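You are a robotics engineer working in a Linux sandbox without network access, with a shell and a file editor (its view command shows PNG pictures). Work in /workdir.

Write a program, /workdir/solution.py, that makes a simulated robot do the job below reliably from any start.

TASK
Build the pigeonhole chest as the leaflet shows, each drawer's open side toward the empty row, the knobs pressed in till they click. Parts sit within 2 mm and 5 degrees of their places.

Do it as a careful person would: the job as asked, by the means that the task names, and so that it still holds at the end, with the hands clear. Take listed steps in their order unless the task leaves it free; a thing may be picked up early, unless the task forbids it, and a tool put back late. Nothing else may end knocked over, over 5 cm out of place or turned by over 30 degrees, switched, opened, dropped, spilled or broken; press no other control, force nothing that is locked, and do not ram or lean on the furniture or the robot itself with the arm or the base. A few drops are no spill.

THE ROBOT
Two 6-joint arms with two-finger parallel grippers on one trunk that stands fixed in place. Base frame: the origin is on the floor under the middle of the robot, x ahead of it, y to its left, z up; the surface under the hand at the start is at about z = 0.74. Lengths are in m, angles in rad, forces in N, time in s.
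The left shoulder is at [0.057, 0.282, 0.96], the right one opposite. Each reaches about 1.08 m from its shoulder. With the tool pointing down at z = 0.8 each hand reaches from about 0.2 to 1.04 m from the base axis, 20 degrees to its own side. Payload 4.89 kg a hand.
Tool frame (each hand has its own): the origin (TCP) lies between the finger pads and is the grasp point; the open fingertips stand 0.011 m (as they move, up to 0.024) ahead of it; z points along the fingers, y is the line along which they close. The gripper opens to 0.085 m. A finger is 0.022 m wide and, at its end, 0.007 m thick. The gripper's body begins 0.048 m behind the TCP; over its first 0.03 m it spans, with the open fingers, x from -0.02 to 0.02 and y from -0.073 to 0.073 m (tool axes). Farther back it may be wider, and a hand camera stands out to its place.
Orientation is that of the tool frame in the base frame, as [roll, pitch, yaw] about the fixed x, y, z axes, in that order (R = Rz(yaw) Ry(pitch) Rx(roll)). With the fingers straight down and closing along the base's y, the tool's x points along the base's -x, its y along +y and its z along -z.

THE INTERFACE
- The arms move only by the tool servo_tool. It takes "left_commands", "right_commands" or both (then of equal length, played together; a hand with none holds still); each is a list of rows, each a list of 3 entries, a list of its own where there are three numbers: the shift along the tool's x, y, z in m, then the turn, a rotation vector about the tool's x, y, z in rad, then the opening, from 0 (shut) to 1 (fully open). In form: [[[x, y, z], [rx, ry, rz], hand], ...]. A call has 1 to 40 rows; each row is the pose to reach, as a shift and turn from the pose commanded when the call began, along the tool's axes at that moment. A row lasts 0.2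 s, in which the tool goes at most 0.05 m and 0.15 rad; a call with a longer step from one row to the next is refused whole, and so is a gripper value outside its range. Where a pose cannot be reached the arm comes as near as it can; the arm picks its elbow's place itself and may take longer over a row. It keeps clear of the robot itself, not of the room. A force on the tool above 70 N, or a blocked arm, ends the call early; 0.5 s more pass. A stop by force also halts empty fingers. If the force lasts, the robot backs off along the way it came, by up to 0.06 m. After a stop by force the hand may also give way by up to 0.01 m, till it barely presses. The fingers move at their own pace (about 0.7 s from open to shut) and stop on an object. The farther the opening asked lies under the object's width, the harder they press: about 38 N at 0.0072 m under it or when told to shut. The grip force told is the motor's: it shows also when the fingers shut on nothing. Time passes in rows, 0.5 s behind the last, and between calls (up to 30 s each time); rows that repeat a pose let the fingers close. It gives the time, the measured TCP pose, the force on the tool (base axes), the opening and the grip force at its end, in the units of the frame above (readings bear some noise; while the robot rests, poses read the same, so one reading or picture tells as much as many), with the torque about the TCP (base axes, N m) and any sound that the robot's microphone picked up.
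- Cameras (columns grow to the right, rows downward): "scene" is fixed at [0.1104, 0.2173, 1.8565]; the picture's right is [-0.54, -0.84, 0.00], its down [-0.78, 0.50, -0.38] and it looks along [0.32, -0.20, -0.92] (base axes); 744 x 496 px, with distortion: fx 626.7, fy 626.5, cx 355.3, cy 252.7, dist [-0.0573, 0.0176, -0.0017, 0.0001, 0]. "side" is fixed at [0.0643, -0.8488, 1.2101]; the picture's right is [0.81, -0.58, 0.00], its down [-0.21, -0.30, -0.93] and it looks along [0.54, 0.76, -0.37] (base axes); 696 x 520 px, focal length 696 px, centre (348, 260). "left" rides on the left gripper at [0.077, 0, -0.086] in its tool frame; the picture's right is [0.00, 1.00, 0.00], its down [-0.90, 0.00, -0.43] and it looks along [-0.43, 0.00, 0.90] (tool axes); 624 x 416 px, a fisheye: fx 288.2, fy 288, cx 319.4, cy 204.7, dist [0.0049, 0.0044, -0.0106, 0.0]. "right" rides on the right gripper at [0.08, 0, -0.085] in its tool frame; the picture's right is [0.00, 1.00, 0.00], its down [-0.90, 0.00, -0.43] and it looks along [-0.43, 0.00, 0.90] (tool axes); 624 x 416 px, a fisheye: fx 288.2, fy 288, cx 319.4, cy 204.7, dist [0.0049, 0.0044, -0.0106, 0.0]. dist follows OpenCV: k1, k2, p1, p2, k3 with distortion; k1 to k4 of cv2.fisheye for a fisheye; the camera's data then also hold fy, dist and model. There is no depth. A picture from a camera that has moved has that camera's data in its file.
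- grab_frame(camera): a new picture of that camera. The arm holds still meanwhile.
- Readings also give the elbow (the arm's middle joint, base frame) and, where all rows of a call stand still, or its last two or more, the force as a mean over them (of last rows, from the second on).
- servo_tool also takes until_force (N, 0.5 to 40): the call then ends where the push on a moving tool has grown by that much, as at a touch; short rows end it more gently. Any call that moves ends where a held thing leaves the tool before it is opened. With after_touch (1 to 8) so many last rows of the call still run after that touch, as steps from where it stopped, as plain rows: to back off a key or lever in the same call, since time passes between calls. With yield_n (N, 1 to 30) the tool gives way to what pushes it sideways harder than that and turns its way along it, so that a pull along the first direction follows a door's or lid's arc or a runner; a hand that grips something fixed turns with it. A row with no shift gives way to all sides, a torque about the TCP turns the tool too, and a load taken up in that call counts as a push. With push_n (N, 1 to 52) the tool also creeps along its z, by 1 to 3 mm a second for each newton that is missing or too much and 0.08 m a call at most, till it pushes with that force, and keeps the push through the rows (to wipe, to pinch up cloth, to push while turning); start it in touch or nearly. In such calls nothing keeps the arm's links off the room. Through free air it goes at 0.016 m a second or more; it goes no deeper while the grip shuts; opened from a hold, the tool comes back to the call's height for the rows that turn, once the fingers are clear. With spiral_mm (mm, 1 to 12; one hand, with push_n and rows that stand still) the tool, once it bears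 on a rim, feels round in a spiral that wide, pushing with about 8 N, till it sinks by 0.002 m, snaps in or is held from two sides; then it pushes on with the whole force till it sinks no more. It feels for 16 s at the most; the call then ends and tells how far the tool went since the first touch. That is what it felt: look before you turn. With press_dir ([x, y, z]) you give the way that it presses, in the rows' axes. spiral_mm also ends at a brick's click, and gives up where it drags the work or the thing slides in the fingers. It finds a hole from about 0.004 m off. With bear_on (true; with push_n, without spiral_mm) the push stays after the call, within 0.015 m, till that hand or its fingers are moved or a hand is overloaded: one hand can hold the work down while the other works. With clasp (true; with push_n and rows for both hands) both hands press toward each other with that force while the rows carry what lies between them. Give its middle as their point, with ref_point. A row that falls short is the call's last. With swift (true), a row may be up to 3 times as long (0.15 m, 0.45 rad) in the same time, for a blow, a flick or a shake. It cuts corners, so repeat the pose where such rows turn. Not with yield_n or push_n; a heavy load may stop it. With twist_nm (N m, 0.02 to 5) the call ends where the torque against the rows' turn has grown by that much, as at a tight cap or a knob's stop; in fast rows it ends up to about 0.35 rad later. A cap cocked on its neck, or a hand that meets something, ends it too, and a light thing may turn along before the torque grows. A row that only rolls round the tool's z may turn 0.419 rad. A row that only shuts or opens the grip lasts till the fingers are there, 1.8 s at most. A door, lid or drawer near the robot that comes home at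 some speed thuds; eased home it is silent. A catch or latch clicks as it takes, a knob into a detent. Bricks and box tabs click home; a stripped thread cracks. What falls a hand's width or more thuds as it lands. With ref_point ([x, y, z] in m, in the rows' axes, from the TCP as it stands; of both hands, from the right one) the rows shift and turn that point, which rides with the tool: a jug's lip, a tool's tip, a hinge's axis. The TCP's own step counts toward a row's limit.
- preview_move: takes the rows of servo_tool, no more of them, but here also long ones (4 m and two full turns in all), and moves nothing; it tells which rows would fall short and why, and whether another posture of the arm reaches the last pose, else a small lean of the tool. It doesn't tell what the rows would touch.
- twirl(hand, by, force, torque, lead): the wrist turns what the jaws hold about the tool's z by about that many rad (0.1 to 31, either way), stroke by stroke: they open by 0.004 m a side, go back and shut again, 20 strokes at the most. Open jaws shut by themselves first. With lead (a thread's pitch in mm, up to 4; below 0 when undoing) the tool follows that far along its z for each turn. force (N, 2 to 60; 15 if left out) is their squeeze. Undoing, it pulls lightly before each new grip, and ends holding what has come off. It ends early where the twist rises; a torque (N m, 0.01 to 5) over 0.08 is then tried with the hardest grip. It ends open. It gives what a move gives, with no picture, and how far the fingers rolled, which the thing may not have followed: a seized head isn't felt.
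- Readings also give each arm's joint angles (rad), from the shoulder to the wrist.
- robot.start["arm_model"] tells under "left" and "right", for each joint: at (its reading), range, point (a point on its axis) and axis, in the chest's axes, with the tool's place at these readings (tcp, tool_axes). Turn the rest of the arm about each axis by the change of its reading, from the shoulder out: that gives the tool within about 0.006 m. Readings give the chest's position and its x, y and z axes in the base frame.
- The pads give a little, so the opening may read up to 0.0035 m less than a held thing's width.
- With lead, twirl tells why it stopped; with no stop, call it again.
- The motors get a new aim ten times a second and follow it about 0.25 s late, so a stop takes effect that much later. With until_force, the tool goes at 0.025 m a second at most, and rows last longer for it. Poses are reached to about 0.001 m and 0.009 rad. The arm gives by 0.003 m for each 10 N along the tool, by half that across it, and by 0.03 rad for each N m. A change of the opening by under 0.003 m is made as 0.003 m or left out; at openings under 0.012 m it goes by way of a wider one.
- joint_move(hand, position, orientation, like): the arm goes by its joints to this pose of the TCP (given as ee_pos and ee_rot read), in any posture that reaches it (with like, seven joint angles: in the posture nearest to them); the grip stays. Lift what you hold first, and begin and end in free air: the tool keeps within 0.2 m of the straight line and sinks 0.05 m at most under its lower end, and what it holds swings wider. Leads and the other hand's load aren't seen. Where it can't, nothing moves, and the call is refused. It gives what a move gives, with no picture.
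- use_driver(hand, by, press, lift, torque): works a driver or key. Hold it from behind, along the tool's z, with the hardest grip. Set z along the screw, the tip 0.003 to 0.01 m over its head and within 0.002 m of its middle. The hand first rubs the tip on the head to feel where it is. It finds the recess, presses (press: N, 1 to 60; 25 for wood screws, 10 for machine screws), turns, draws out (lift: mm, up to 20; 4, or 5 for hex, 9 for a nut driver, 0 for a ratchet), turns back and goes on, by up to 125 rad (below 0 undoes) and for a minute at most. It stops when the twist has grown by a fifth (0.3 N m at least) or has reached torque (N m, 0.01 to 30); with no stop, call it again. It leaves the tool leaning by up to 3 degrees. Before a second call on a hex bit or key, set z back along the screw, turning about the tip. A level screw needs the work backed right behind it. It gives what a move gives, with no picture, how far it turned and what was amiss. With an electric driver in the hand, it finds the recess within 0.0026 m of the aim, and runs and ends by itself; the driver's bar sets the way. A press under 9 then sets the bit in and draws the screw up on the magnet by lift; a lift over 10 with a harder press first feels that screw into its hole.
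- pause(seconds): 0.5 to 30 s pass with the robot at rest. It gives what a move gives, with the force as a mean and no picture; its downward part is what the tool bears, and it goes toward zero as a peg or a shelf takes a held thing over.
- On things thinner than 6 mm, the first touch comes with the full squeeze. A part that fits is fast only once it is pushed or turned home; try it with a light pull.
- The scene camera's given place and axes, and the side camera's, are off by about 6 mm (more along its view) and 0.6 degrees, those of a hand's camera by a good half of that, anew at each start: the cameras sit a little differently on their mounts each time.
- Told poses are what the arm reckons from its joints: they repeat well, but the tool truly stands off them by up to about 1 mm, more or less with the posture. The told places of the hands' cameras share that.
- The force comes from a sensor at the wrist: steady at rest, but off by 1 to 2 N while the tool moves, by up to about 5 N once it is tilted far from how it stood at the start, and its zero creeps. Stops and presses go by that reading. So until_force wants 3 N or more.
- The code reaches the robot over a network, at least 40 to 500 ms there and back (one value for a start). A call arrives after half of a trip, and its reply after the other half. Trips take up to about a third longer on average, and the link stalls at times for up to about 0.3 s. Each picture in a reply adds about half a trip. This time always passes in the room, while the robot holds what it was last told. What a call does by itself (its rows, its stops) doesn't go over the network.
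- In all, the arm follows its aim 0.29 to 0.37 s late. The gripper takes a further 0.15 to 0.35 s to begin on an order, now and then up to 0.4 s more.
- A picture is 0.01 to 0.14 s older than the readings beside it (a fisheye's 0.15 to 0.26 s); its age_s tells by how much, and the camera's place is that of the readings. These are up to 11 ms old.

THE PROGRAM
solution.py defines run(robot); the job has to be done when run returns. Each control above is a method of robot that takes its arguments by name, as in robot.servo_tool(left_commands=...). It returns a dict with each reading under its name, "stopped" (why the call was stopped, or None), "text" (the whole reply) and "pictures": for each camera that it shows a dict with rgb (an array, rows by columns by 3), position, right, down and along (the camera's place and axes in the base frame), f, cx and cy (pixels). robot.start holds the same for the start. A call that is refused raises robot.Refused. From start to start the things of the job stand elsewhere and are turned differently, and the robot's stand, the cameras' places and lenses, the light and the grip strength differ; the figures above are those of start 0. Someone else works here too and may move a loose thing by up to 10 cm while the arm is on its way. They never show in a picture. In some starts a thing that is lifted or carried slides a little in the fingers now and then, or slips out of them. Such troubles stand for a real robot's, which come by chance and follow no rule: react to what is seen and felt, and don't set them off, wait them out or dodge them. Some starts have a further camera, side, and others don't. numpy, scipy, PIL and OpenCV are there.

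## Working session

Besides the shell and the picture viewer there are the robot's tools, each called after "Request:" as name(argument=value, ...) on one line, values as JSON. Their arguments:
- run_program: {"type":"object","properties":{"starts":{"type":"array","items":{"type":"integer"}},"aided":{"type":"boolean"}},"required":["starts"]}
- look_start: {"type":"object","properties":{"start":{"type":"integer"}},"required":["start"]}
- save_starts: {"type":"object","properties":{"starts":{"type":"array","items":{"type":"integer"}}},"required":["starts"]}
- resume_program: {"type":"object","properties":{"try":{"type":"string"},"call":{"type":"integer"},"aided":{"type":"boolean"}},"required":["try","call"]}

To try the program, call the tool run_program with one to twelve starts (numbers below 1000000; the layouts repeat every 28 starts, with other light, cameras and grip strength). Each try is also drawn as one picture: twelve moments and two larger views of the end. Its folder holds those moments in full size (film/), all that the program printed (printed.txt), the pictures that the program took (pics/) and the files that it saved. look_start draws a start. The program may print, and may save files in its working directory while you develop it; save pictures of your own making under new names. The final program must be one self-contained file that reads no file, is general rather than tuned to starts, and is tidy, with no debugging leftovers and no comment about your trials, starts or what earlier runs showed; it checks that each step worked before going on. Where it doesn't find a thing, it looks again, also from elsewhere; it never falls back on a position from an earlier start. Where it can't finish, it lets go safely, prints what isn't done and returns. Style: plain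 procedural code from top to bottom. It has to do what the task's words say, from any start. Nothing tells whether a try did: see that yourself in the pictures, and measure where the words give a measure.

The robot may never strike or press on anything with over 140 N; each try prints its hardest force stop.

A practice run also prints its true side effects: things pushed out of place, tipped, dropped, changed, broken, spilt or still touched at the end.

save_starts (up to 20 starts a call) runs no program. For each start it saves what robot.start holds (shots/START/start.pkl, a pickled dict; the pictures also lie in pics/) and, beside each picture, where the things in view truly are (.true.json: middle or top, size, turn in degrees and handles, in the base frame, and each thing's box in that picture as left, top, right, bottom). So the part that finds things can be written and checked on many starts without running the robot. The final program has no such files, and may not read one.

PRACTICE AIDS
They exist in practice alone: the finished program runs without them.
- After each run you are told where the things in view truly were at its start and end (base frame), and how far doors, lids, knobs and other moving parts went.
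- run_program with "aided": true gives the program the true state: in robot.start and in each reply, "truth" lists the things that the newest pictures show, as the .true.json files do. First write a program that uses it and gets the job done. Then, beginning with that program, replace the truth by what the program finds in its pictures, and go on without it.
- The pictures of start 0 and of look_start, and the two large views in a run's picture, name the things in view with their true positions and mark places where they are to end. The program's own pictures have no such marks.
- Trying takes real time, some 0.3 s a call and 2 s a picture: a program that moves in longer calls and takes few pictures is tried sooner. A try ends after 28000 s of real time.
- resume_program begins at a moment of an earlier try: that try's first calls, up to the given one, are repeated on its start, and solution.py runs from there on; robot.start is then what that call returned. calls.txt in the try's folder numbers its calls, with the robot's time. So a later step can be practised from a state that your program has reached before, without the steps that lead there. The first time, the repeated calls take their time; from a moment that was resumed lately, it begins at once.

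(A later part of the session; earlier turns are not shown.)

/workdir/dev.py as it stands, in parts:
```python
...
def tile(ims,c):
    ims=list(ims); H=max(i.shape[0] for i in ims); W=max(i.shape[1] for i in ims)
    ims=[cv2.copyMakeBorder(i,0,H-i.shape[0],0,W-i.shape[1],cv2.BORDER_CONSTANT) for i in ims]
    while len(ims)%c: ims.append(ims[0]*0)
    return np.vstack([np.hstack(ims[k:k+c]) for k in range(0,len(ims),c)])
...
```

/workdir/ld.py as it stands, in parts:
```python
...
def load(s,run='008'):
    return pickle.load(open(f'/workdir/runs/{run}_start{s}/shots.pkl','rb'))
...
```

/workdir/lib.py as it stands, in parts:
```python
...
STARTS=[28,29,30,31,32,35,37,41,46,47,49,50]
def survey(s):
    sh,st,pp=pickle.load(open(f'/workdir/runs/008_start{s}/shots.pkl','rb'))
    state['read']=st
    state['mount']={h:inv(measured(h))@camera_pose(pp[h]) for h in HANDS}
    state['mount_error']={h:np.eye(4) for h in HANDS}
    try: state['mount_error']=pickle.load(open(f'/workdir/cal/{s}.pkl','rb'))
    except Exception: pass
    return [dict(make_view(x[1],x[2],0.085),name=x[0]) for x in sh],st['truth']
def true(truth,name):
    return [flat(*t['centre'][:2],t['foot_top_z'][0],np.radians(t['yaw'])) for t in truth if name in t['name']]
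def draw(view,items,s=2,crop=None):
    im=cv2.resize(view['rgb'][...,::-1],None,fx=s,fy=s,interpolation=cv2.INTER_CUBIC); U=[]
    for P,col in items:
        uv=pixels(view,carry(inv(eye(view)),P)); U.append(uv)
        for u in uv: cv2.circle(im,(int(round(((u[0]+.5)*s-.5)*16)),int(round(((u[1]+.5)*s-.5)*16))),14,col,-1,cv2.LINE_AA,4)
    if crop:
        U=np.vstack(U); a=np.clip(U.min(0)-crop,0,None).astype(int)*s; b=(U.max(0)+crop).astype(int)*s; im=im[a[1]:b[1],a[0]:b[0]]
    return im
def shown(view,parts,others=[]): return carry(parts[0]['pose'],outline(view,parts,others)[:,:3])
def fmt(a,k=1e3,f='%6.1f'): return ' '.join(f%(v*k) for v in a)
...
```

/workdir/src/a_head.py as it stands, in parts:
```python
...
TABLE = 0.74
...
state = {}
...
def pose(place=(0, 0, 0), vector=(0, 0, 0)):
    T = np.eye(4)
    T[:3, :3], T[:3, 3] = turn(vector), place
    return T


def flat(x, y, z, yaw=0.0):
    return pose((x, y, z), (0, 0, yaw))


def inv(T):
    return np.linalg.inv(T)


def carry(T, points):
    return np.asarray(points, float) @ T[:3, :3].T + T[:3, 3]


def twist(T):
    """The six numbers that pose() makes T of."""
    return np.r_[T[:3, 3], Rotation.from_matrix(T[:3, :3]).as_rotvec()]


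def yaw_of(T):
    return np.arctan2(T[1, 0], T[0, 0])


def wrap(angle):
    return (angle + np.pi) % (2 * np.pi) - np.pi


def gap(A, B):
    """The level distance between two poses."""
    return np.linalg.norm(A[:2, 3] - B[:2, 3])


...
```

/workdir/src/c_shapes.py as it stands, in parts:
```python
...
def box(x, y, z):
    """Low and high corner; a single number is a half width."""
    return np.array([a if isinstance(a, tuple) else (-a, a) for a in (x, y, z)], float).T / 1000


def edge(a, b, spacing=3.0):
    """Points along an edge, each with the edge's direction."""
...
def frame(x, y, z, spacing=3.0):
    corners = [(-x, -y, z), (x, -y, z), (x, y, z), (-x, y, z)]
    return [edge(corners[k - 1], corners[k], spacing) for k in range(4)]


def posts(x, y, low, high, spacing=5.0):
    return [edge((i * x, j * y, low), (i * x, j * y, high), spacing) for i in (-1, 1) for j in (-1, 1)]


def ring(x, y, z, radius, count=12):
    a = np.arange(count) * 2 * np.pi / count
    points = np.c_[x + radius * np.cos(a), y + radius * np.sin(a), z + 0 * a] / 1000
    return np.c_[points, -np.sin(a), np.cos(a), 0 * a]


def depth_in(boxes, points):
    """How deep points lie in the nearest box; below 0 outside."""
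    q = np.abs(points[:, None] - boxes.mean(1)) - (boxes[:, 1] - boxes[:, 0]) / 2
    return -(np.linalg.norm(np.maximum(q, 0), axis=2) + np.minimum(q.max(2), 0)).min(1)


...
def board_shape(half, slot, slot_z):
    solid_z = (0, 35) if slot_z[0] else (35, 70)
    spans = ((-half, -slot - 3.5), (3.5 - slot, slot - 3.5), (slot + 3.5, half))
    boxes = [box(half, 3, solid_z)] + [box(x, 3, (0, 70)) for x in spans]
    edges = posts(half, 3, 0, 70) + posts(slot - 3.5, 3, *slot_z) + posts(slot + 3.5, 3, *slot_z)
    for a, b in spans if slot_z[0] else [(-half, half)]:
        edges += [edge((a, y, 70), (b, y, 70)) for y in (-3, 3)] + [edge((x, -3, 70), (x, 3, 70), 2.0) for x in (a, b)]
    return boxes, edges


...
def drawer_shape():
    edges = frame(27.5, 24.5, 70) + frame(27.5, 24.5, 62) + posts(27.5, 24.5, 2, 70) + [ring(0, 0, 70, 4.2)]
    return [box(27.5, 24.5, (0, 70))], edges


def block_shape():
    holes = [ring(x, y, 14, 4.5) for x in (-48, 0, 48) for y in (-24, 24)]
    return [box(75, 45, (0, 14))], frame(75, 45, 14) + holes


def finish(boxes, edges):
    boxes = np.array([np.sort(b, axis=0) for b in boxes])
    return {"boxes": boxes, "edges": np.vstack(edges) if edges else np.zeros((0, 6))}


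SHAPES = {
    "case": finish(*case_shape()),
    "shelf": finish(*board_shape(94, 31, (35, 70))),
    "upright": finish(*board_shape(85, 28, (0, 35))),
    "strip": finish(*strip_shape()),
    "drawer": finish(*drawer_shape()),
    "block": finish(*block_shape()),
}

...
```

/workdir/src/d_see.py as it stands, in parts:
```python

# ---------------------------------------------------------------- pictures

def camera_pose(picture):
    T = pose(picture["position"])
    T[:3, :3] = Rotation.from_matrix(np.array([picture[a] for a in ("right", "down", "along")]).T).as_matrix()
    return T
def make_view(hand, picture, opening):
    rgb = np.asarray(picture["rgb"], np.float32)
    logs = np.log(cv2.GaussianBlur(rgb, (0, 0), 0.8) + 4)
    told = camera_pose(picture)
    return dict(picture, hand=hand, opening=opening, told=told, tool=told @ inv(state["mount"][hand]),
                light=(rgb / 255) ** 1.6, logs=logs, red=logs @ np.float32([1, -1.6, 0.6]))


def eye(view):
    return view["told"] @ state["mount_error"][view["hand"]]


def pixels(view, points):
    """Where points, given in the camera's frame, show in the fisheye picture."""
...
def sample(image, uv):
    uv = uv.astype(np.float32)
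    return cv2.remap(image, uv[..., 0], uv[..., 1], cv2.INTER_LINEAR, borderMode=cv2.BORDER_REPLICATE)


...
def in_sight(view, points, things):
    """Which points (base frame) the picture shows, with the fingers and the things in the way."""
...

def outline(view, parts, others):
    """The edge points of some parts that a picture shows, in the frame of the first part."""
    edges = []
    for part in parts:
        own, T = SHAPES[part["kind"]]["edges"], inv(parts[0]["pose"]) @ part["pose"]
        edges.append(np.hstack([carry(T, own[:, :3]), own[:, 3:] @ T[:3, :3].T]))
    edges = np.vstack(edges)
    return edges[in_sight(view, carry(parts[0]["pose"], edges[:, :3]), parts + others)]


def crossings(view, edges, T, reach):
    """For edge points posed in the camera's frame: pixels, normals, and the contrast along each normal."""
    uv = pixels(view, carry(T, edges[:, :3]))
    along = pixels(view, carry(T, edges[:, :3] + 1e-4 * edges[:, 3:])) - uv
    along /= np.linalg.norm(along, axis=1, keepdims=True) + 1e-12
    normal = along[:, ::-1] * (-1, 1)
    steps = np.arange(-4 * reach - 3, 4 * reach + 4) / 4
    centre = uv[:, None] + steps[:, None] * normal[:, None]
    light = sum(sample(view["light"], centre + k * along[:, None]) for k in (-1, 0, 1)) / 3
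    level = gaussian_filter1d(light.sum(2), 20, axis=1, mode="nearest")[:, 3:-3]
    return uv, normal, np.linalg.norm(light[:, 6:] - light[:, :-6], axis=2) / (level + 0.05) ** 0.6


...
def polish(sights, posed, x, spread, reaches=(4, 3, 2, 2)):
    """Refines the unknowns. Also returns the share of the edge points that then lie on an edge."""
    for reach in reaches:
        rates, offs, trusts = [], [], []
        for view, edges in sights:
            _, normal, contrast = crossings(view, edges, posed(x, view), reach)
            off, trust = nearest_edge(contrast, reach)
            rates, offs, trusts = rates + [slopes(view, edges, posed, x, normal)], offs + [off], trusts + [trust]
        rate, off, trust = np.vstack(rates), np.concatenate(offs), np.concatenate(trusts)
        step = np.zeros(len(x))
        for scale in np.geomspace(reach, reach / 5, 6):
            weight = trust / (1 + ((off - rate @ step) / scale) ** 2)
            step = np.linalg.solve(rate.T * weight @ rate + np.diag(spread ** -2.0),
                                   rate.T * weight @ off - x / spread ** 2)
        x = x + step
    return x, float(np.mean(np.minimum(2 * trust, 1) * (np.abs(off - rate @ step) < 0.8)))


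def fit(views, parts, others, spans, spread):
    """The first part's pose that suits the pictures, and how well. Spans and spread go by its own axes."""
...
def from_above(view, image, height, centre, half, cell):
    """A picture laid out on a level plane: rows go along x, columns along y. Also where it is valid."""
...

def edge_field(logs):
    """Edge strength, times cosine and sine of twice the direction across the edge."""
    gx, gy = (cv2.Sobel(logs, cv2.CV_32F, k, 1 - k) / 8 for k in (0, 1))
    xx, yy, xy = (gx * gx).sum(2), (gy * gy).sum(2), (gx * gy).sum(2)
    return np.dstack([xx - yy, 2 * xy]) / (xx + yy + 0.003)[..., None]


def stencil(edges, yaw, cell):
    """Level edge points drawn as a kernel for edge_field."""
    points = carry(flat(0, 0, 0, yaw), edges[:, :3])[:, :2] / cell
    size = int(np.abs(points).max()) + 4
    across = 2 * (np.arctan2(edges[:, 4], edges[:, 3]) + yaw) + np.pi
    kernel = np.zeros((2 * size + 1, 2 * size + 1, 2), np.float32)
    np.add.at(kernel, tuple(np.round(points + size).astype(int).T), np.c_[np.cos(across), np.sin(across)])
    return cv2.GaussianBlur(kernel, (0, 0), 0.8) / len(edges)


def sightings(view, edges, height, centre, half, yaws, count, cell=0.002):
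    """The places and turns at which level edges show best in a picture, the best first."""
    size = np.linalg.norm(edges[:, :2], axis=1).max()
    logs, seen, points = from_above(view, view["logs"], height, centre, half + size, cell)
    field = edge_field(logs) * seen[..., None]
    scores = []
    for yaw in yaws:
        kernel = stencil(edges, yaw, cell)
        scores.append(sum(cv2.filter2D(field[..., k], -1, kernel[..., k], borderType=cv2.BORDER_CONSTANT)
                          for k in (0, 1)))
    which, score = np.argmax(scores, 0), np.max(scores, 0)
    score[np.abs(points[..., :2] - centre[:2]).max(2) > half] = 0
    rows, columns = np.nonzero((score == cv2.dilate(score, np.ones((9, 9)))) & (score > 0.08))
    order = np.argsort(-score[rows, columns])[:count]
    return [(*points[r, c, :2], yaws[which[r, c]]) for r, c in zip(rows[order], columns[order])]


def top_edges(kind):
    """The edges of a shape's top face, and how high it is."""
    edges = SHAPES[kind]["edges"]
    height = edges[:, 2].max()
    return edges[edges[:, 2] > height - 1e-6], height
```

View /workdir/v/a.png

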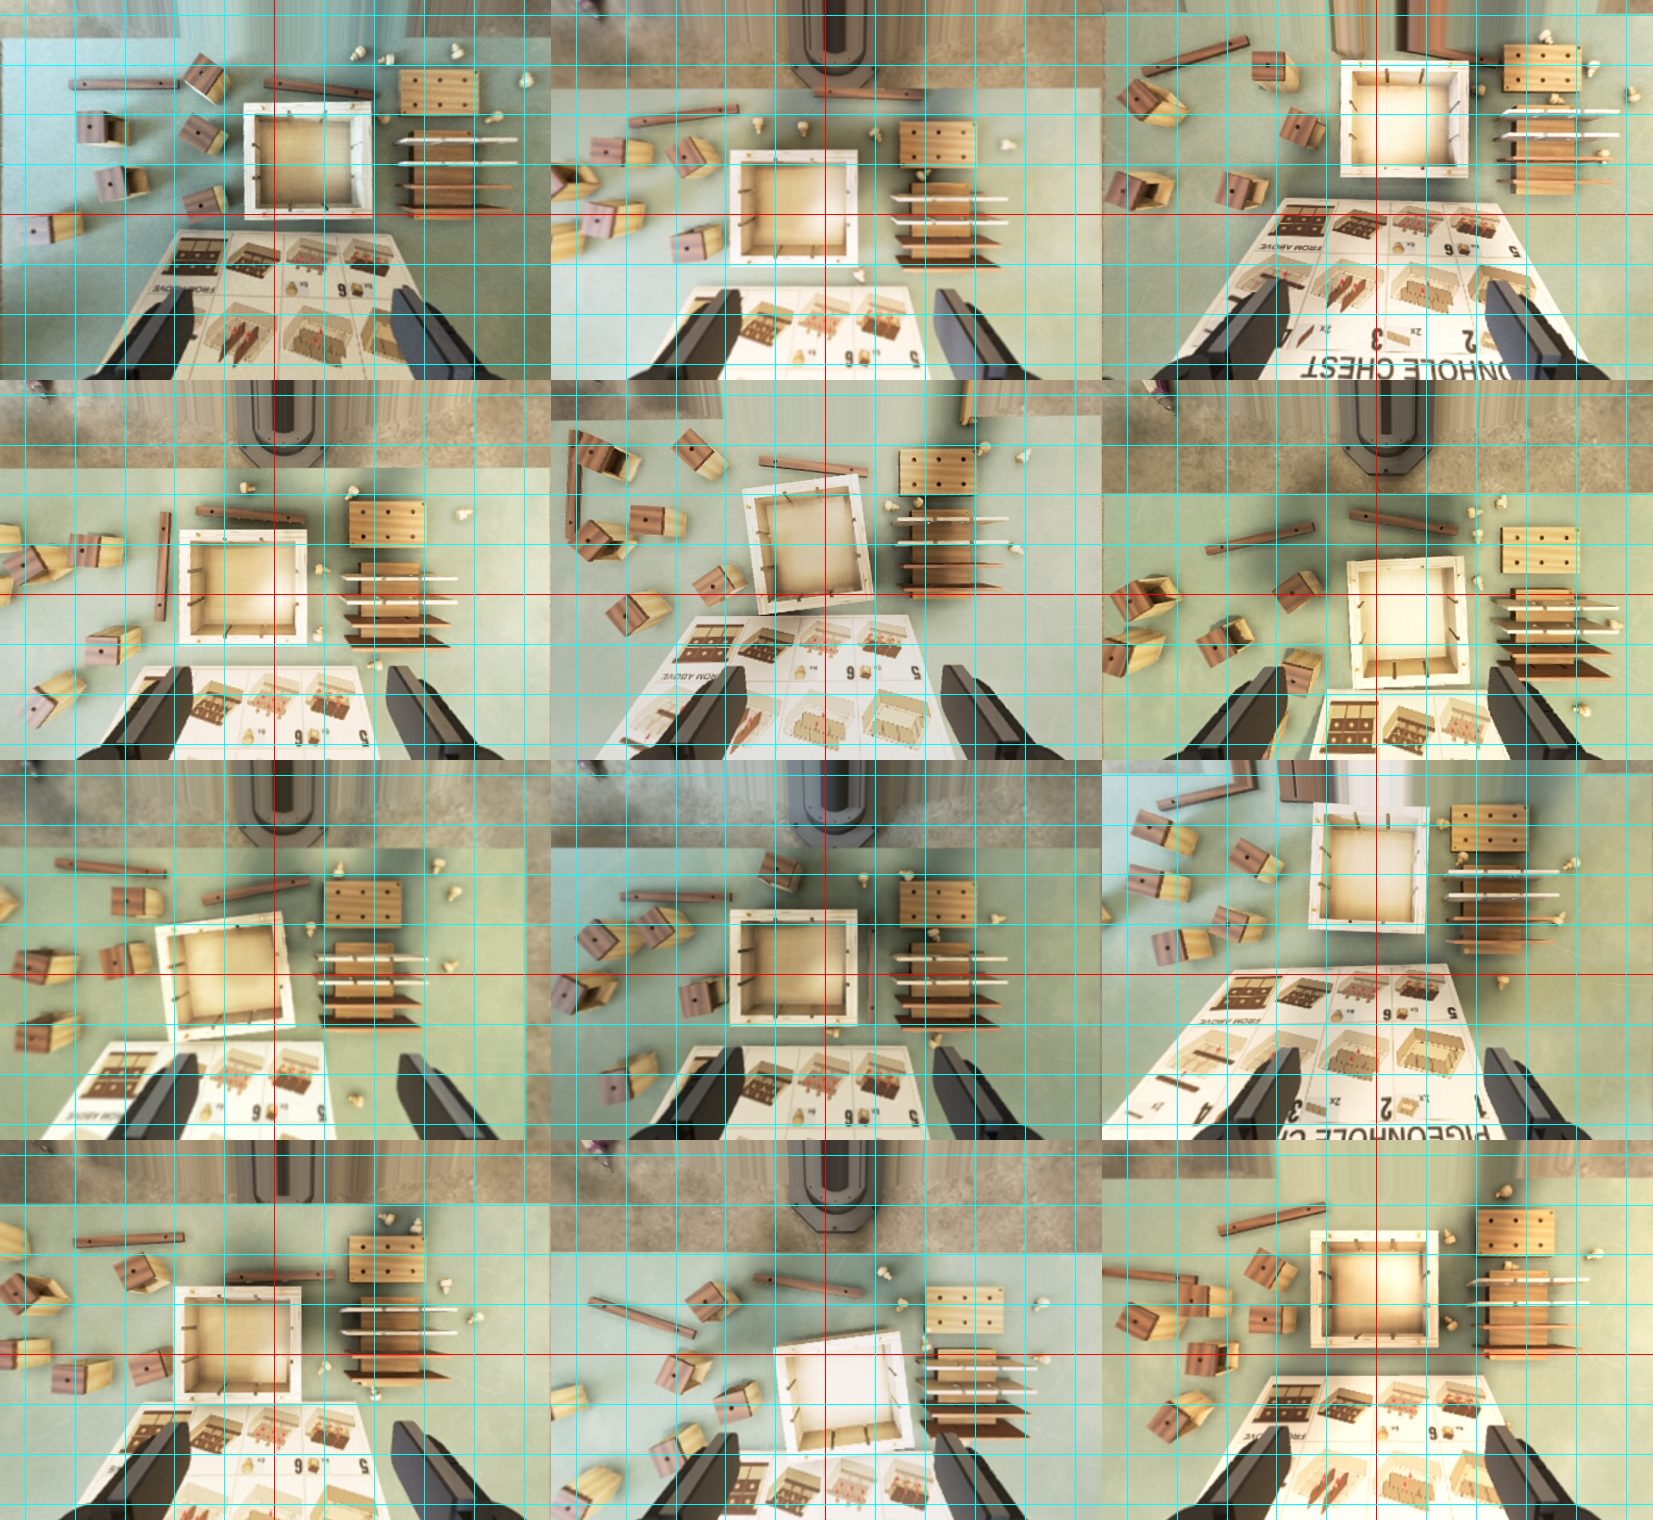

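```bash
cd /workdir; cat > t5.py <<'E'
from lib import *
PLANAR=np.array((0.01,0.01,0.0003,0.002,0.002,0.1))
def table_red(view):
    red,seen,_=from_above(view,view['red'],TABLE,eye(view)[:3,3],0.3,0.005)
    return np.percentile(red[seen>0],25)
def top_red(view,kind,T):
    lo,hi=SHAPES[kind]['boxes'][:,0].min(0),SHAPES[kind]['boxes'][:,1].max(0)
    P=carry(T,[(i*hi[0],j*hi[1],hi[2]) for i in np.linspace(-.8,.8,6) for j in (-.5,.5)])
    return np.median(sample(view['red'],pixels(view,carry(inv(eye(view)),P))[None]))-table_red(view)
for kind,name,step,count in (('drawer','drawer',0.1,14),('strip','strip',0.025,8),('shelf','shelf',0.025,8),('upright','upright',0.025,8)):
  good=[];bad=[];miss=0;t=time.time();err=[]
  for s in STARTS:
    views,truth=survey(s); Ts=true(truth,name); found=set()
    others=[dict(kind='case',pose=true(truth,'case')[0])]
    E,z=top_edges(kind); base=Ts[0][2,3]
    for k,v in enumerate(views):
        if v['name']!='survey' or (kind=='drawer' and v['hand']=='left') or (kind in('shelf','upright') and v['hand']=='right'): continue
        for x,y,a in sightings(v,E,base+z,eye(v)[:3,3],0.24,np.arange(0,np.pi,step),count):
            T,q=max((fit([v],[dict(kind=kind,pose=flat(x,y,base,a+da))],others,(0.004,0.004,0,0,0,step),PLANAR) for da in ((0,np.pi/2) if kind=='drawer' else (0,))),key=lambda r:r[1])
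            d=[gap(T,U) for U in Ts]; i=np.argmin(d); n=len(outline(v,[dict(kind=kind,pose=T)],others))
            r=(round(q,2),round(float(top_red(v,kind,T)),2),n,s,k,round(d[i]*1e3),round(wrap(2*(yaw_of(T)-yaw_of(Ts[i])))/2,2))
            if d[i]<0.004 and abs(r[-1])<0.1: good.append(r); found.add(i); err.append(d[i])
            else: bad.append(r)
    miss+=len(Ts)-len(found)
  print(kind,'miss',miss,'t %.0f'%(time.time()-t),'err',np.percentile(err,(50,95)).round(4),len(good)); print(' worst good',str(sorted(good)[:5]).replace('np.float64','')); print(' red',np.percentile([g[1] for g in good],(0,5,50,100))); print(' best bad',str(sorted(bad)[::-1][:8]).replace('np.float64',''))
E
python t5.py
```

```text
drawer miss 0 t 31 err [0.001  0.0019] 148
 worst good [(0.53, 0.25, 153, 30, 13, 1, (0.02)), (0.67, 0.26, 153, 35, 14, 2, (-0.0)), (0.69, 0.23, 125, 50, 12, 2, (0.01)), (0.7, 0.27, 153, 28, 12, 1, (0.01)), (0.73, 0.18, 140, 29, 12, 2, (-0.03))]
 red [0.13  0.18  0.255 0.34 ]
 best bad [(0.83, 0.14, 153, 47, 14, 115, (-0.28)), (0.71, 0.14, 110, 32, 14, 99, (-0.59)), (0.69, 0.12, 125, 47, 14, 116, (-0.31)), (0.65, 0.18, 153, 32, 13, 4, (1.56)), (0.63, 0.15, 153, 29, 14, 127, (-0.15)), (0.62, 0.15, 153, 37, 14, 150, (0.07)), (0.62, 0.08, 135, 29, 15, 51, (-0.0)), (0.61, 0.18, 153, 31, 14, 101, (0.04))]
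strip miss 3 t 88 err [0.001  0.0025] 37
 worst good [(0.61, 0.27, 146, 35, 14, 3, (-0.03)), (0.63, 0.25, 140, 49, 14, 3, (0.05)), (0.68, 0.28, 216, 41, 12, 1, (0.0)), (0.69, 0.27, 219, 41, 13, 1, (0.01)), (0.73, 0.27, 219, 30, 13, 1, (-0.01))]
 red [0.16  0.188 0.25  0.32 ]
 best bad [(1.0, 0.15, 72, 37, 14, 253, (-0.08)), (1.0, 0.14, 72, 31, 14, 229, (0.07)), (0.84, 0.14, 24, 50, 12, 205, (-0.23)), (0.81, 0.11, 117, 29, 14, 338, (0.03)), (0.81, 0.02, 219, 37, 12, 225, (1.48)), (0.81, 0.01, 219, 37, 12, 233, (1.48)), (0.78, 0.25, 219, 46, 13, 31, (0.0)), (0.78, 0.21, 216, 49, 15, 30, (-0.0))]
shelf miss 0 t 24 err [0.0006 0.0013] 31
 worst good [(0.8, 0.14, 200, 28, 5, 1, (-0.0)), (0.83, 0.12, 210, 29, 6, 1, (0.0)), (0.83, 0.14, 209, 37, 6, 1, (-0.0)), (0.83, 0.15, 206, 37, 6, 1, (0.0)), (0.84, 0.12, 210, 31, 6, 1, (0.0))]
 red [0.08 0.09 0.12 0.16]
 best bad [(0.71, 0.22, 161, 50, 5, 41, (0.0)), (0.71, 0.11, 200, 31, 6, 81, (0.0)), (0.7, 0.12, 153, 35, 5, 61, (-0.0)), (0.68, 0.2, 201, 49, 6, 40, (-0.0)), (0.66, 0.3, 198, 41, 6, 44, (0.0)), (0.66, 0.28, 200, 35, 6, 42, (-0.0)), (0.65, 0.23, 210, 46, 5, 41, (0.0)), (0.65, 0.11, 172, 35, 5, 62, (-0.0))]
upright miss 2 t 24 err [0.0007 0.0034] 27
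 worst good [(0.66, 0.17, 188, 29, 6, 4, (0.0)), (0.7, 0.24, 176, 49, 6, 1, (-0.0)), (0.75, 0.2, 188, 37, 6, 1, (0.0)), (0.75, 0.2, 190, 47, 6, 1, (-0.0)), (0.77, 0.29, 188, 41, 6, 4, (0.0))]
 red [0.12  0.149 0.21  0.33 ]
 best bad [(0.86, 0.13, 174, 30, 5, 80, (-0.01)), (0.83, 0.13, 174, 49, 6, 41, (-0.0)), (0.82, 0.15, 188, 46, 5, 80, (-0.0)), (0.81, 0.13, 174, 30, 5, 81, (-0.01)), (0.81, 0.12, 188, 31, 6, 41, (0.0)), (0.81, 0.12, 188, 29, 6, 40, (0.0)), (0.81, 0.09, 189, 32, 5, 81, (0.01)), (0.8, 0.17, 188, 41, 6, 41, (0.0))]
```

```bash
cd /workdir; python - <<'E'
import re
s=open('src/c_shapes.py').read()
s=s.replace('''def finish(boxes, edges):
    boxes = np.array([np.sort(b, axis=0) for b in boxes])
    return {"boxes": boxes, "edges": np.vstack(edges) if edges else np.zeros((0, 6))}
''','''def rack_shape():
    return [box(55, 85, (0, 25))], [edge((-55, y, 25), (55, y, 25)) for y in (-85, 85)]


def easel_shape():
    """The leaflet on its stand: the origin is the middle of its foot, and it leans back along x."""
    boxes = [box((k * 15.7, 192), 213, (0, k * 25.2 + 25.2)) for k in range(10)]
    sides = [edge((-1, y, 2), (156, y, 254), 10) for y in (-210, 210)]
    return boxes, sides + [edge((-1, -210, 2), (-1, 210, 2), 10)]


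KNOB_PROFILE = np.array([(-7, 0), (-7, 7), (-4, 10), (4, 10), (9, 5), (15, 7), (15, 4), (22, 4), (22, 0)]) / 1000


def knob_shape():
    """The origin is the middle of the head; x points to the peg. The edges are its outline from above."""
    corners = [(1000 * u, -1000 * r, 0) for u, r in KNOB_PROFILE[1:-1]]
    corners += [(u, -r, 0) for u, r, _ in corners[::-1]]
    boxes = [box((-7, 4), 7, 7), box((4, 15), 4, 4), box((15, 22), 2.8, 2.8)]
    return boxes, [edge(corners[k - 1], corners[k], 1.5) for k in range(len(corners))]


def finish(boxes, edges):
    return {"boxes": np.array([np.sort(b, axis=0) for b in boxes]), "edges": np.vstack(edges)}
''')
s=s.replace('''    "block": finish(*block_shape()),
''','''    "knob": finish(*knob_shape()),
    "block": finish(*block_shape()),
    "rack": finish(*rack_shape()),
    "easel": finish(*easel_shape()),
''')
open('src/c_shapes.py','w').write(s)
s=open('src/d_see.py').read()
a=s.index('def outline(');b=s.index('def crossings')
s=s[:a]+'''def knob_edges(source):
    """The rims and the outline of a knob as seen from a point in its own frame."""
    across, side = np.hypot(*source[1:]), np.arctan2(source[2], source[1])
    edges = []
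    for (u, r), (u2, r2) in zip(KNOB_PROFILE[1:-1], KNOB_PROFILE[2:]):
        if r != 0.005 and (u, r) != (0.015, 0.004):
            edges.append(ring(0, 0, 1000 * u, 1000 * r, int(3600 * r))[:, [2, 0, 1, 5, 3, 4]])
        grazing = (r + (r2 - r) * (source[0] - u) / (u2 - u)) / across if u2 > u else 1.0
        for a in side + np.arccos(grazing) * np.array([-1, 1]) if abs(grazing) < 1 else ():
            ends = [1000 * np.array([x, y * np.cos(a), y * np.sin(a)]) for x, y in ((u, r), (u2, r2))]
            edges.append(edge(*ends, 1.2))
    edges = np.vstack(edges)
    back = source - edges[:, :3]
    back /= np.linalg.norm(back, axis=1, keepdims=True)
    path = edges[:, None, :3] + np.arange(-0.025, 0.025, 0.0005)[:, None] * back[:, None]
    radius = np.interp(path[..., 0], *KNOB_PROFILE.T, left=0, right=0)
    return edges[(np.hypot(path[..., 1], path[..., 2]) > radius - 0.00015).all(1)]


def outline(view, parts, others):
    """The edge points of some parts that a picture shows, in the frame of the first part."""
    edges = []
    for part in parts:
        own, T = SHAPES[part["kind"]]["edges"], inv(parts[0]["pose"]) @ part["pose"]
        if part["kind"] == "knob":
            own = knob_edges((inv(part["pose"]) @ eye(view))[:3, 3])
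        edges.append(np.hstack([carry(T, own[:, :3]), own[:, 3:] @ T[:3, :3].T]))
    edges = np.vstack(edges)
    return edges[in_sight(view, carry(parts[0]["pose"], edges[:, :3]), parts + others)]


'''+s[b:]
s=s.replace('''    return x, float(np.mean(np.minimum(2 * trust, 1) * (np.abs(off - rate @ step) < 0.8)))
''','''    on_edge = np.minimum(2 * trust, 1) * (np.abs(off - rate @ step) < 0.8)
    return x, float(np.mean(np.minimum(on_edge, np.minimum(np.roll(on_edge, 1), np.roll(on_edge, 2)))))
''')
a=s.index('def edge_field(')
s=s[:a]+'''def edge_field(logs):
    """Edge strength by twice the direction across the edge (two channels), and the rise in redness (two more)."""
    gx, gy = (cv2.Sobel(logs, cv2.CV_32F, k, 1 - k) / 8 for k in (0, 1))
    xx, yy, xy = (gx * gx).sum(2), (gy * gy).sum(2), (gx * gy).sum(2)
    rise = np.dstack([gx @ REDNESS, gy @ REDNESS])
    return np.dstack([np.dstack([xx - yy, 2 * xy]) / (xx + yy + 0.003)[..., None],
                      rise / (np.linalg.norm(rise, axis=2, keepdims=True) + 0.02)])


def stencil(edges, yaw, cell):
    """Level edge points, which have the wood to their left, as a kernel for edge_field."""
    points = carry(flat(0, 0, 0, yaw), edges[:, :3])[:, :2] / cell
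    size = int(np.abs(points).max()) + 4
    a = np.arctan2(edges[:, 4], edges[:, 3]) + yaw + np.pi / 2
    kernel = np.zeros((2 * size + 1, 2 * size + 1, 4), np.float32)
    np.add.at(kernel, tuple(np.round(points + size).astype(int).T),
              np.c_[np.cos(2 * a), np.sin(2 * a), np.cos(a), np.sin(a)])
    return cv2.GaussianBlur(kernel, (0, 0), 0.8) / len(edges)


def sightings(view, kind, base, centre, half, count):
    """The level poses at which a shape's top face shows best in a picture, the best first."""
    edges = SHAPES[kind]["edges"]
    top = edges[:, 2].max()
    edges = edges[edges[:, 2] > top - 1e-6]
    size = np.linalg.norm(edges[:, :2], axis=1).max()
    cell = np.clip(size / 25, 0.0015, 0.003)
    yaws = np.arange(0, 2 * np.pi if kind == "knob" else np.pi, 2 * cell / size)
    logs, seen, points = from_above(view, view["logs"], base + top, centre, half + size, cell)
    field = edge_field(logs) * seen[..., None]
    scores = []
    for yaw in yaws:
        kernel = stencil(edges, yaw, cell)
        scores.append(sum(cv2.filter2D(field[..., k], -1, kernel[..., k], borderType=cv2.BORDER_CONSTANT)
                          for k in range(2 if kind == "case" else 4)))
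    which, score = np.argmax(scores, 0), np.max(scores, 0)
    score[np.abs(points[..., :2] - centre[:2]).max(2) > half] = 0
    rows, columns = np.nonzero((score == cv2.dilate(score, np.ones((9, 9)))) & (score > 0.08))
    order = np.argsort(-score[rows, columns])[:count]
    return [flat(*points[r, c, :2], base, yaws[which[r, c]]) for r, c in zip(rows[order], columns[order])]


def redness(views, points, others):
    """The middle redness of those points that show."""
    values = [sample(view["red"], pixels(view, carry(inv(eye(view)), points))[None])[0][in_sight(view, points, others)]
              - view["table_red"] for view in views]
    return np.median(np.concatenate(values)) if sum(map(len, values)) else 0.0
'''
s=s.replace('''    return dict(picture, hand=hand, opening=opening, told=told, tool=told @ inv(state["mount"][hand]),
                light=(rgb / 255) ** 1.6, logs=logs, red=logs @ np.float32([1, -1.6, 0.6]))
''','''    view = dict(picture, hand=hand, opening=opening, told=told, tool=told @ inv(state["mount"][hand]),
                light=(rgb / 255) ** 1.6, logs=logs, red=logs @ REDNESS)
    red, seen, _ = from_above(view, view["red"], TABLE, told[:3, 3], 0.3, 0.005)
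    return dict(view, table_red=np.percentile(red[seen > 0], 15) if seen.any() else 0.0)
''')
s=s.replace('''# ---------------------------------------------------------------- pictures
''','''# ---------------------------------------------------------------- pictures

REDNESS = np.float32([1, -1.6, 0.6])    # of the logarithms of red, green and blue; wood has more than the table

''')
open('src/d_see.py','w').write(s)
E
cat > t6.py <<'E'
from lib import *
PLANAR=np.array((0.01,0.01,0.0003,0.002,0.002,0.1))
rows=[];D={}
for s in STARTS:
    views,truth=survey(s); C=true(truth,'case')[0]; B=true(truth,'shelf')[0]
    others=[dict(kind='case',pose=C)]
    V=[v for v in views if v['name']=='first']
    t=time.time()
    best=max((fit(V,[dict(kind='easel',pose=flat(x,y,TABLE))],others,(0.02,0.03,0,0,0,0.06),PLANAR*5) for x in np.arange(0.68,0.95,0.04) for y in np.arange(-0.15,0.16,0.06)),key=lambda r:r[1])
    Es=best[0]; print(s,'easel',fmt(twist(Es)-np.r_[B[:2,3],TABLE,0,0,0]),'%.2f'%best[1],'%.1fs'%(time.time()-t),end=' ')
    v=views[5]
    r=sorted((fit([v],[dict(kind='block',pose=T)],others,(0.004,0.004,0,0,0,0.05),PLANAR) for T in sightings(v,'block',TABLE,eye(v)[:3,3],0.25,3)),key=lambda r:-r[1])
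    print('block',fmt(r[0][0][:2,3]-B[:2,3]),[round(a[1],2) for a in r])
    others+=[dict(kind='easel',pose=Es),dict(kind='block',pose=r[0][0]),dict(kind='rack',pose=flat(B[0,3]+.06,B[1,3],TABLE,np.pi/2))]
    D[s]=others
pickle.dump(D,open('cal/others.pkl','wb'))
E
python t6.py
```

```text
28 easel  303.1 -380.1   -0.0   -1.0   -0.4  -22.9 0.90 0.5s block -100.7   -0.6 [0.97, 0.47, 0.39]
29 easel  182.0 -267.8    0.0   -0.9   -0.3   -4.1 0.96 0.4s block  -99.6   -0.4 [0.99, 0.48, 0.46]
30 easel  160.8 -296.9   -0.4    1.0    1.7  -24.7 0.78 0.5s block -100.5    0.8 [1.0, 0.46, 0.44]
31 easel  181.3 -268.0    0.0   -0.6   -0.3    1.8 0.96 0.5s block -100.0   -0.3 [0.98, 0.49, 0.47]
32 easel  180.1 -269.4    1.0   -1.1   -5.1    3.8 0.89 0.5s block  -99.9    0.1 [0.99, 0.55, 0.51]
35 easel  178.7 -212.3    0.2    2.4   -0.6   -3.1 0.64 0.4s block -100.1   -0.0 [1.0, 0.49, 0.36]
37 easel  172.4 -284.8    0.2   -5.1   -1.3   -4.0 0.87 0.4s block -100.7   -0.4 [0.96, 0.47, 0.46]
41 easel  181.1 -236.6    0.0    0.1   -0.0    5.4 0.89 0.4s block  -99.9   -0.6 [0.99, 0.47, 0.38]
46 easel  173.0 -297.6    0.1    3.3   -9.0   30.2 0.82 0.5s block  -99.7    0.3 [1.0, 0.35, 0.3]
47 easel  186.4 -269.1    0.0   -0.3   -0.1   21.6 0.58 0.5s block  -99.0   -0.2 [1.0, 0.54, 0.41]
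49 easel  180.5 -299.9    0.0   -0.0    0.0    9.4 1.00 0.4s block -100.9   -0.4 [1.0, 0.49, 0.2]
50 easel  181.2 -272.0    0.0    0.2   -0.7   -0.3 0.92 0.5s block  -99.5    0.2 [1.0, 0.46, 0.36]
```

```bash
cd /workdir; python - <<'E'
s=open('src/c_shapes.py').read()
s=s.replace('''    sides = [edge((-1, y, 2), (156, y, 254), 10) for y in (-210, 210)]
    return boxes, sides + [edge((-1, -210, 2), (-1, 210, 2), 10)]
''','''    sides = [edge((-1, y, 2), (156, y, 254), 10) for y in (-210, 210)]
    return boxes, [edge((-1, 210, 2), (-1, -210, 2), 6)] + sides
''')
s=s.replace('''    edges = frame(27.5, 24.5, 70) +''','''    edges = frame(27.5, 24.5, 70) +''')
s=s.replace('''    edges = posts(half, 3, 0, 70) + posts(slot - 3.5, 3, *slot_z) + posts(slot + 3.5, 3, *slot_z)
    for a, b in spans if slot_z[0] else [(-half, half)]:
        edges += [edge((a, y, 70), (b, y, 70)) for y in (-3, 3)] + [edge((x, -3, 70), (x, 3, 70), 2.0) for x in (a, b)]
    return boxes, edges
''','''    edges = []
    for a, b in spans if slot_z[0] else [(-half, half)]:
        edges += [e + ((a + b) / 2000, 0, 0, 0, 0, 0) for e in frame((b - a) / 2, 3, 70, 2.0)]
    return boxes, edges + posts(half, 3, 0, 70) + posts(slot - 3.5, 3, *slot_z) + posts(slot + 3.5, 3, *slot_z)
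''')
s=s.replace('''    a = np.arange(count) * 2 * np.pi / count
    points = np.c_[x + radius * np.cos(a), y + radius * np.sin(a), z + 0 * a] / 1000
    return np.c_[points, -np.sin(a), np.cos(a), 0 * a]''','''    a = np.arange(count) * 2 * np.pi / count
    points = np.c_[x + radius * np.cos(a), y + radius * np.sin(a), z + 0 * a] / 1000
    return np.c_[points, np.sin(a), -np.cos(a), 0 * a]''')
s=s.replace('''def finish(boxes, edges):
    return {"boxes": np.array([np.sort(b, axis=0) for b in boxes]), "edges": np.vstack(edges)}
''','''def finish(boxes, edges):
    """A shape. Its mark, by which it is searched for, are the level edges as high as the first one."""
    edges = np.vstack(edges)
    mark = edges[(np.abs(edges[:, 2] - edges[0, 2]) < 1e-6) & (edges[:, 5] == 0)]
    return {"boxes": np.array([np.sort(b, axis=0) for b in boxes]), "edges": edges, "mark": mark}
''')
open('src/c_shapes.py','w').write(s)
s=open('src/d_see.py').read()
s=s.replace('''    """The level poses at which a shape's top face shows best in a picture, the best first."""
    edges = SHAPES[kind]["edges"]
    top = edges[:, 2].max()
    edges = edges[edges[:, 2] > top - 1e-6]
    size = np.linalg.norm(edges[:, :2], axis=1).max()
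    cell = np.clip(size / 25, 0.0015, 0.003)
    yaws = np.arange(0, 2 * np.pi if kind == "knob" else np.pi, 2 * cell / size)
    logs, seen, points = from_above(view, view["logs"], base + top, centre, half + size, cell)
''','''    """The level poses at which a shape's mark shows best in a picture, the best first."""
    edges = SHAPES[kind]["mark"]
    size = np.linalg.norm(edges[:, :2], axis=1).max()
    cell = np.clip(size / 25, 0.0015, 0.003)
    widest = {"knob": np.pi, "easel": 0.4}.get(kind, np.pi / 2)
    yaws = np.arange(-widest, widest, 2 * cell / size)
    logs, seen, points = from_above(view, view["logs"], base + edges[0, 2], centre, half + size, cell)
''')
open('src/d_see.py','w').write(s)
s=open('t6.py').read()
s=s.replace('''best=max((fit(V,[dict(kind='easel',pose=flat(x,y,TABLE))],others,(0.02,0.03,0,0,0,0.06),PLANAR*5) for x in np.arange(0.68,0.95,0.04) for y in np.arange(-0.15,0.16,0.06)),key=lambda r:r[1])''','''R=[fit(V,[dict(kind='easel',pose=T)],others,(0.004,0.04,0,0,0,0.02),PLANAR) for v in V for T in sightings(v,'easel',TABLE,C[:3,3]+(0.25,0,0),0.2,2)]; best=max(R,key=lambda r:r[1]); print([(round((r[0][0,3]-B[0,3])*1e3),round((r[0][1,3]-B[1,3])*1e3),round(r[1],2)) for r in R],end='')''')
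open('t6.py','w').write(s)
E
python t6.py | cut -c1-130
```

```text
[(173, -298, 0.94), (128, -94, 0.47), (173, -298, 0.94), (127, -94, 0.46)]28 easel  173.5 -298.4   -0.0   -0.1   -0.1  -22.1 0.94 
[(182, -177, 0.88), (182, -268, 1.0), (182, -230, 0.93), (120, -150, 0.3)]29 easel  182.0 -267.7    0.0   -0.0   -0.0   -2.9 1.00 
[(161, -297, 0.85), (139, -440, 0.13), (161, -288, 0.86), (199, -310, 0.22)]30 easel  161.0 -287.5   -0.0   -0.2    0.0  -24.5 0.8
[(181, -167, 0.81), (181, -230, 0.91), (181, -220, 0.89), (120, -108, 0.22)]31 easel  181.3 -230.1    0.0    0.0   -0.0    2.0 0.9
[(180, -267, 0.93), (126, -98, 0.48), (180, -273, 0.9), (127, -85, 0.53)]32 easel  180.4 -266.9   -0.0   -0.1   -0.0    4.5 0.93 0
[(179, -213, 0.93), (179, -212, 0.93), (130, -110, 0.36), (126, -109, 0.46)]35 easel  179.2 -212.7   -0.0    0.1   -0.0   -3.0 0.9
[(172, -284, 0.89), (85, -124, 0.36), (173, -136, 0.65), (173, -171, 0.66)]37 easel  172.4 -284.4   -0.0   -0.2   -0.0   -2.2 0.89
[(181, -269, 0.95), (181, -159, 0.86), (181, -269, 0.97), (181, -223, 0.93)]41 easel  181.3 -269.5    0.0   -0.0   -0.0    5.2 0.9
[(173, -290, 0.85), (69, -107, 0.0), (173, -290, 0.85), (80, -60, 0.56)]46 easel  172.8 -289.6   -0.0   -0.1   -0.0   30.0 0.85 0.
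[(183, -268, 0.7), (122, -118, 0.32), (183, -268, 0.7), (122, -118, 0.32)]47 easel  183.0 -267.8   -0.0   -0.0   -0.0    3.5 0.70 
[(129, -114, 0.44), (180, -321, 0.86), (127, -94, 0.44), (128, -115, 0.44)]49 easel  180.1 -321.5    0.0    0.0    0.0   13.8 0.86
[(181, -265, 0.95), (127, -102, 0.41), (181, -265, 0.95), (119, -88, 0.44)]50 easel  181.2 -264.8    0.0   -0.1   -0.1   -0.2 0.95
```

```bash
cd /workdir; cat >> src/d_see.py <<'E'


def thing(kind, T):
    return {"kind": kind, "pose": T}


def overlap(one, others):
    """How deep the edges of a thing reach into the others."""
    points = carry(one["pose"], SHAPES[one["kind"]]["edges"][::2, :3])
    return -clearance(np.vstack([points, points.mean(0)]), others)


def clearance(points, things):
    return min([1.0] + [-depth_in(SHAPES[t["kind"]]["boxes"], carry(inv(t["pose"]), points)).max() for t in things])


def has_colour(views, one, others):
    """Whether a thing is as much redder than the table as its wood should be."""
    if one["kind"] == "knob":
        a = np.arange(0, 6.2, 0.3)
        inside = carry(one["pose"], [(u, y, 0.0) for u in (-0.003, 0, 0.003, 0.007, 0.012) for y in (-0.002, 0.002)])
        around = carry(one["pose"], np.c_[0.006 + 0.022 * np.cos(a), 0.017 * np.sin(a), 0 * a])
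        return redness(views, inside, others) - min(redness(views, around, others), 0.06)
    inside = carry(one["pose"], SHAPES[one["kind"]]["mark"][:, :3] * (0.7, 0.5, 1.0))
    return redness(views, inside, others)


def settle(views, one, others, span=0.004):
    """Fits a thing that rests on the table or in the rack."""
    kind, T = one["kind"], one["pose"]
    size = np.linalg.norm(SHAPES[kind]["mark"][:, :2], axis=1).max()
    spans = (span, 0.04 if kind == "easel" else span, 0, 0, 0, min(span / size, 0.3))
    spread = (0.01, 0.01, 0.0003, 0.002, 0.002, 0.1)
    starts = [T, T @ flat(0, 0, 0, np.pi / 2)] if kind in ("drawer", "case") else [T]
    if kind == "knob":
        spread = (0.01, 0.01, 0.0005, 0.001, 0.03, 0.2)
        starts = [flat(*T[:2, 3], TABLE + z, yaw_of(T)) @ pose(vector=(0, dip, 0)) for z, dip in KNOB_RESTS]
    T, quality = max((fit(views, [thing(kind, S)], others, spans, spread) for S in starts), key=lambda f: f[1])
    if kind == "knob":
        T, quality = fit(views, [thing(kind, T)], others, np.zeros(6), spread)
    return dict(thing(kind, T), quality=quality)


KNOB_RESTS = ((0.01, 0.0), (0.0107, 0.267))


def search(views, kind, others, centre=None, half=0.24, count=12):
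    """The things of a kind that the pictures show, around a place or under the cameras, the surest first."""
    base = TABLE + {"shelf": 0.006, "upright": 0.006, "knob": 0.01}.get(kind, 0.0)
    found = []
    for view in views:
        for T in sightings(view, kind, base, eye(view)[:3, 3] if centre is None else centre, half, count):
            if overlap(thing(kind, T), others) < 0.006:
                one = settle([view], thing(kind, T), others)
                one["red"] = has_colour([view], one, others)
                one["n"] = len(outline(view, [one], others))
                found.append(one)
    kept = []
    for one in sorted(found, key=lambda f: -f["quality"] * min(f["n"], 0.7 * len(SHAPES[kind]["edges"]))):
        if one["red"] > {"drawer": 0.12, "strip": 0.14, "knob": 0.03}.get(kind, -1) and overlap(one, kept) < 0.002:
            kept.append(one)
    return kept
E
cat > t7.py <<'E'
from lib import *
D=pickle.load(open('cal/others.pkl','rb')); ims=[]
for s in STARTS:
    views,truth=survey(s); others=D[s][:1]; t=time.time()
    V=[v for v in views if v['name']!='cal']
    C=others[0]['pose']
    Es=max((settle(V,thing('easel',T),others) for v in V[:1]+V[3:4] for T in sightings(v,'easel',TABLE,C[:3,3]+(0.25,0,0),0.2,2)),key=lambda f:f['quality'])
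    B=true(truth,'shelf')[0]; print(s,'easel',fmt(Es['pose'][:2,3]-B[:2,3]),end=' ')
    others=[others[0],Es]+D[s][2:]
    for kind in ('drawer','strip'):
        R=search(V if kind=='strip' else V[3:],kind,others,count=12 if kind=='drawer' else 5); Ts=true(truth,kind)
        ok=[min(gap(r['pose'],U)+0.02*abs(wrap(2*(yaw_of(r['pose'])-yaw_of(U)))) for U in Ts)<0.005 for r in R]
        print(kind,' '.join(('%d' if o else '(%d)')%(r['quality']*100) for r,o in zip(R[:len(Ts)+2],ok)),end=' | ')
        others=others+R[:len(Ts)]
    print('%.0fs'%(time.time()-t))
    D[s]=others
pickle.dump(D,open('cal/others2.pkl','wb'))
E
python t7.py
```

```text
28 easel  173.6 -298.3 drawer 93 90 86 90 77 62 (37) (27) | strip 97 90 (48) (48) | 11s
29 easel  181.5 -272.2 drawer 93 86 98 91 78 77 (24) (18) | strip 90 89 | 11s
30 easel  161.2 -287.4 drawer 91 97 74 67 65 63 (31) (34) | strip 97 86 (43) | 11s
31 easel  181.1 -257.2 drawer 93 93 87 86 82 79 (28) (24) | strip 97 79 (68) | 11s
32 easel  180.5 -272.2 drawer 97 90 89 89 88 85 (24) (13) | strip 98 95 (54) (34) | 10s
35 easel  178.8 -209.7 drawer 86 85 81 80 88 57 (46) (38) | strip 94 69 (42) (35) | 11s
37 easel  172.4 -285.2 drawer 87 87 86 84 73 76 (33) (35) | strip 97 79 (53) (40) | 10s
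41 easel  180.5 -269.5 drawer 92 91 96 72 70 66 (29) (31) | strip 79 60 (47) (43) | 10s
46 easel  173.7 -297.8 drawer 93 90 79 94 77 82 (54) | strip 96 93 (35) | 10s
47 easel  180.8 -270.1 drawer 94 90 88 85 82 81 (30) (25) | strip 86 78 (47) (33) | 10s
49 easel  133.4  -92.1 drawer 89 88 87 83 79 79 (37) (37) | strip 100 85 (49) (54) | 11s
50 easel  181.2 -267.7 drawer 97 95 90 94 81 78 (22) (19) | strip 100 74 (54) (38) | 10s
```

```bash
cd /workdir; cat > t8.py <<'E'
from lib import *
D=pickle.load(open('cal/others2.pkl','rb')); ims=[]
for s in STARTS:
    views,truth=survey(s); others=D[s]+[thing(k,T) for k in ('shelf','upright') for T in true(truth,k)]; t=time.time()
    if s==49: others.pop(1)
    V=[v for v in views if v['name']!='first'][:10]
    R=search(V,'knob',others,count=40,half=0.26)
    print(s,' '.join('%d/%d/%d'%(r['quality']*100,r['red']*100,r['n']) for r in R[:10]),'%.0fs'%(time.time()-t))
    row=[]
    for r in R[:9]:
        v=min(V,key=lambda v:np.linalg.norm(eye(v)[:3,3]-r['pose'][:3,3])+(len(outline(v,[r],others))<40))
        P=shown(v,[r],others); im=draw(v,[(P[::2],(0,0,255))],4); u=(pixels(v,carry(inv(eye(v)),r['pose'][:3,3]))*4).astype(int)
        im=cv2.copyMakeBorder(im,80,80,80,80,0); row.append(im[u[1]+15:u[1]+145,u[0]:u[0]+160])
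    row+=[row[0]*0]*(9-len(row)); ims+=row
cv2.imwrite('v/a.png',tile(ims,9))
E
python t8.py
```

```text
28 100/11/33 80/11/86 78/13/83 76/13/88 72/29/42 68/14/79 67/31/45 64/15/91 60/27/46 59/24/44 14s
29 100/9/35 76/10/81 71/5/64 66/24/52 64/22/43 61/11/85 61/6/83 61/8/54 59/12/83 66/20/34 17s
30 79/12/88 70/9/89 70/29/45 68/29/45 63/22/59 62/10/87 61/11/83 63/26/37 60/27/40 55/25/68 14s
31 83/10/71 81/29/39 80/30/45 79/11/90 71/6/87 69/25/44 68/10/51 65/8/69 61/25/41 61/16/45 17s
32 83/13/83 73/6/78 72/6/87 69/29/47 62/6/87 62/7/93 61/10/89 58/7/85 57/25/59 53/12/59 13s
35 91/13/84 83/14/92 80/13/82 76/28/40 65/30/40 63/11/86 64/30/38 68/26/35 59/25/50 59/11/59 15s
37 77/12/77 77/28/36 72/24/38 66/8/90 65/12/39 64/25/44 62/28/48 72/30/32 58/26/39 57/12/87 15s
41 84/11/38 72/30/55 71/30/51 70/12/45 70/14/84 66/6/81 71/30/36 63/26/47 57/11/84 57/30/41 16s
46 92/10/74 88/21/36 74/13/84 71/12/84 68/22/50 67/8/85 67/11/89 67/22/45 67/21/44 66/8/86 16s
47 86/22/38 70/29/46 68/8/73 66/25/47 63/26/52 63/19/39 67/24/36 54/6/89 52/5/92 51/9/87 14s
49 78/11/86 78/13/67 77/25/46 75/11/84 69/10/84 68/12/84 67/26/45 64/21/51 64/25/43 63/9/84 20s
50 77/6/49 64/26/38 60/22/44 59/9/89 58/12/78 58/8/85 54/29/46 54/24/36 49/8/86 56/27/33 15s
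```

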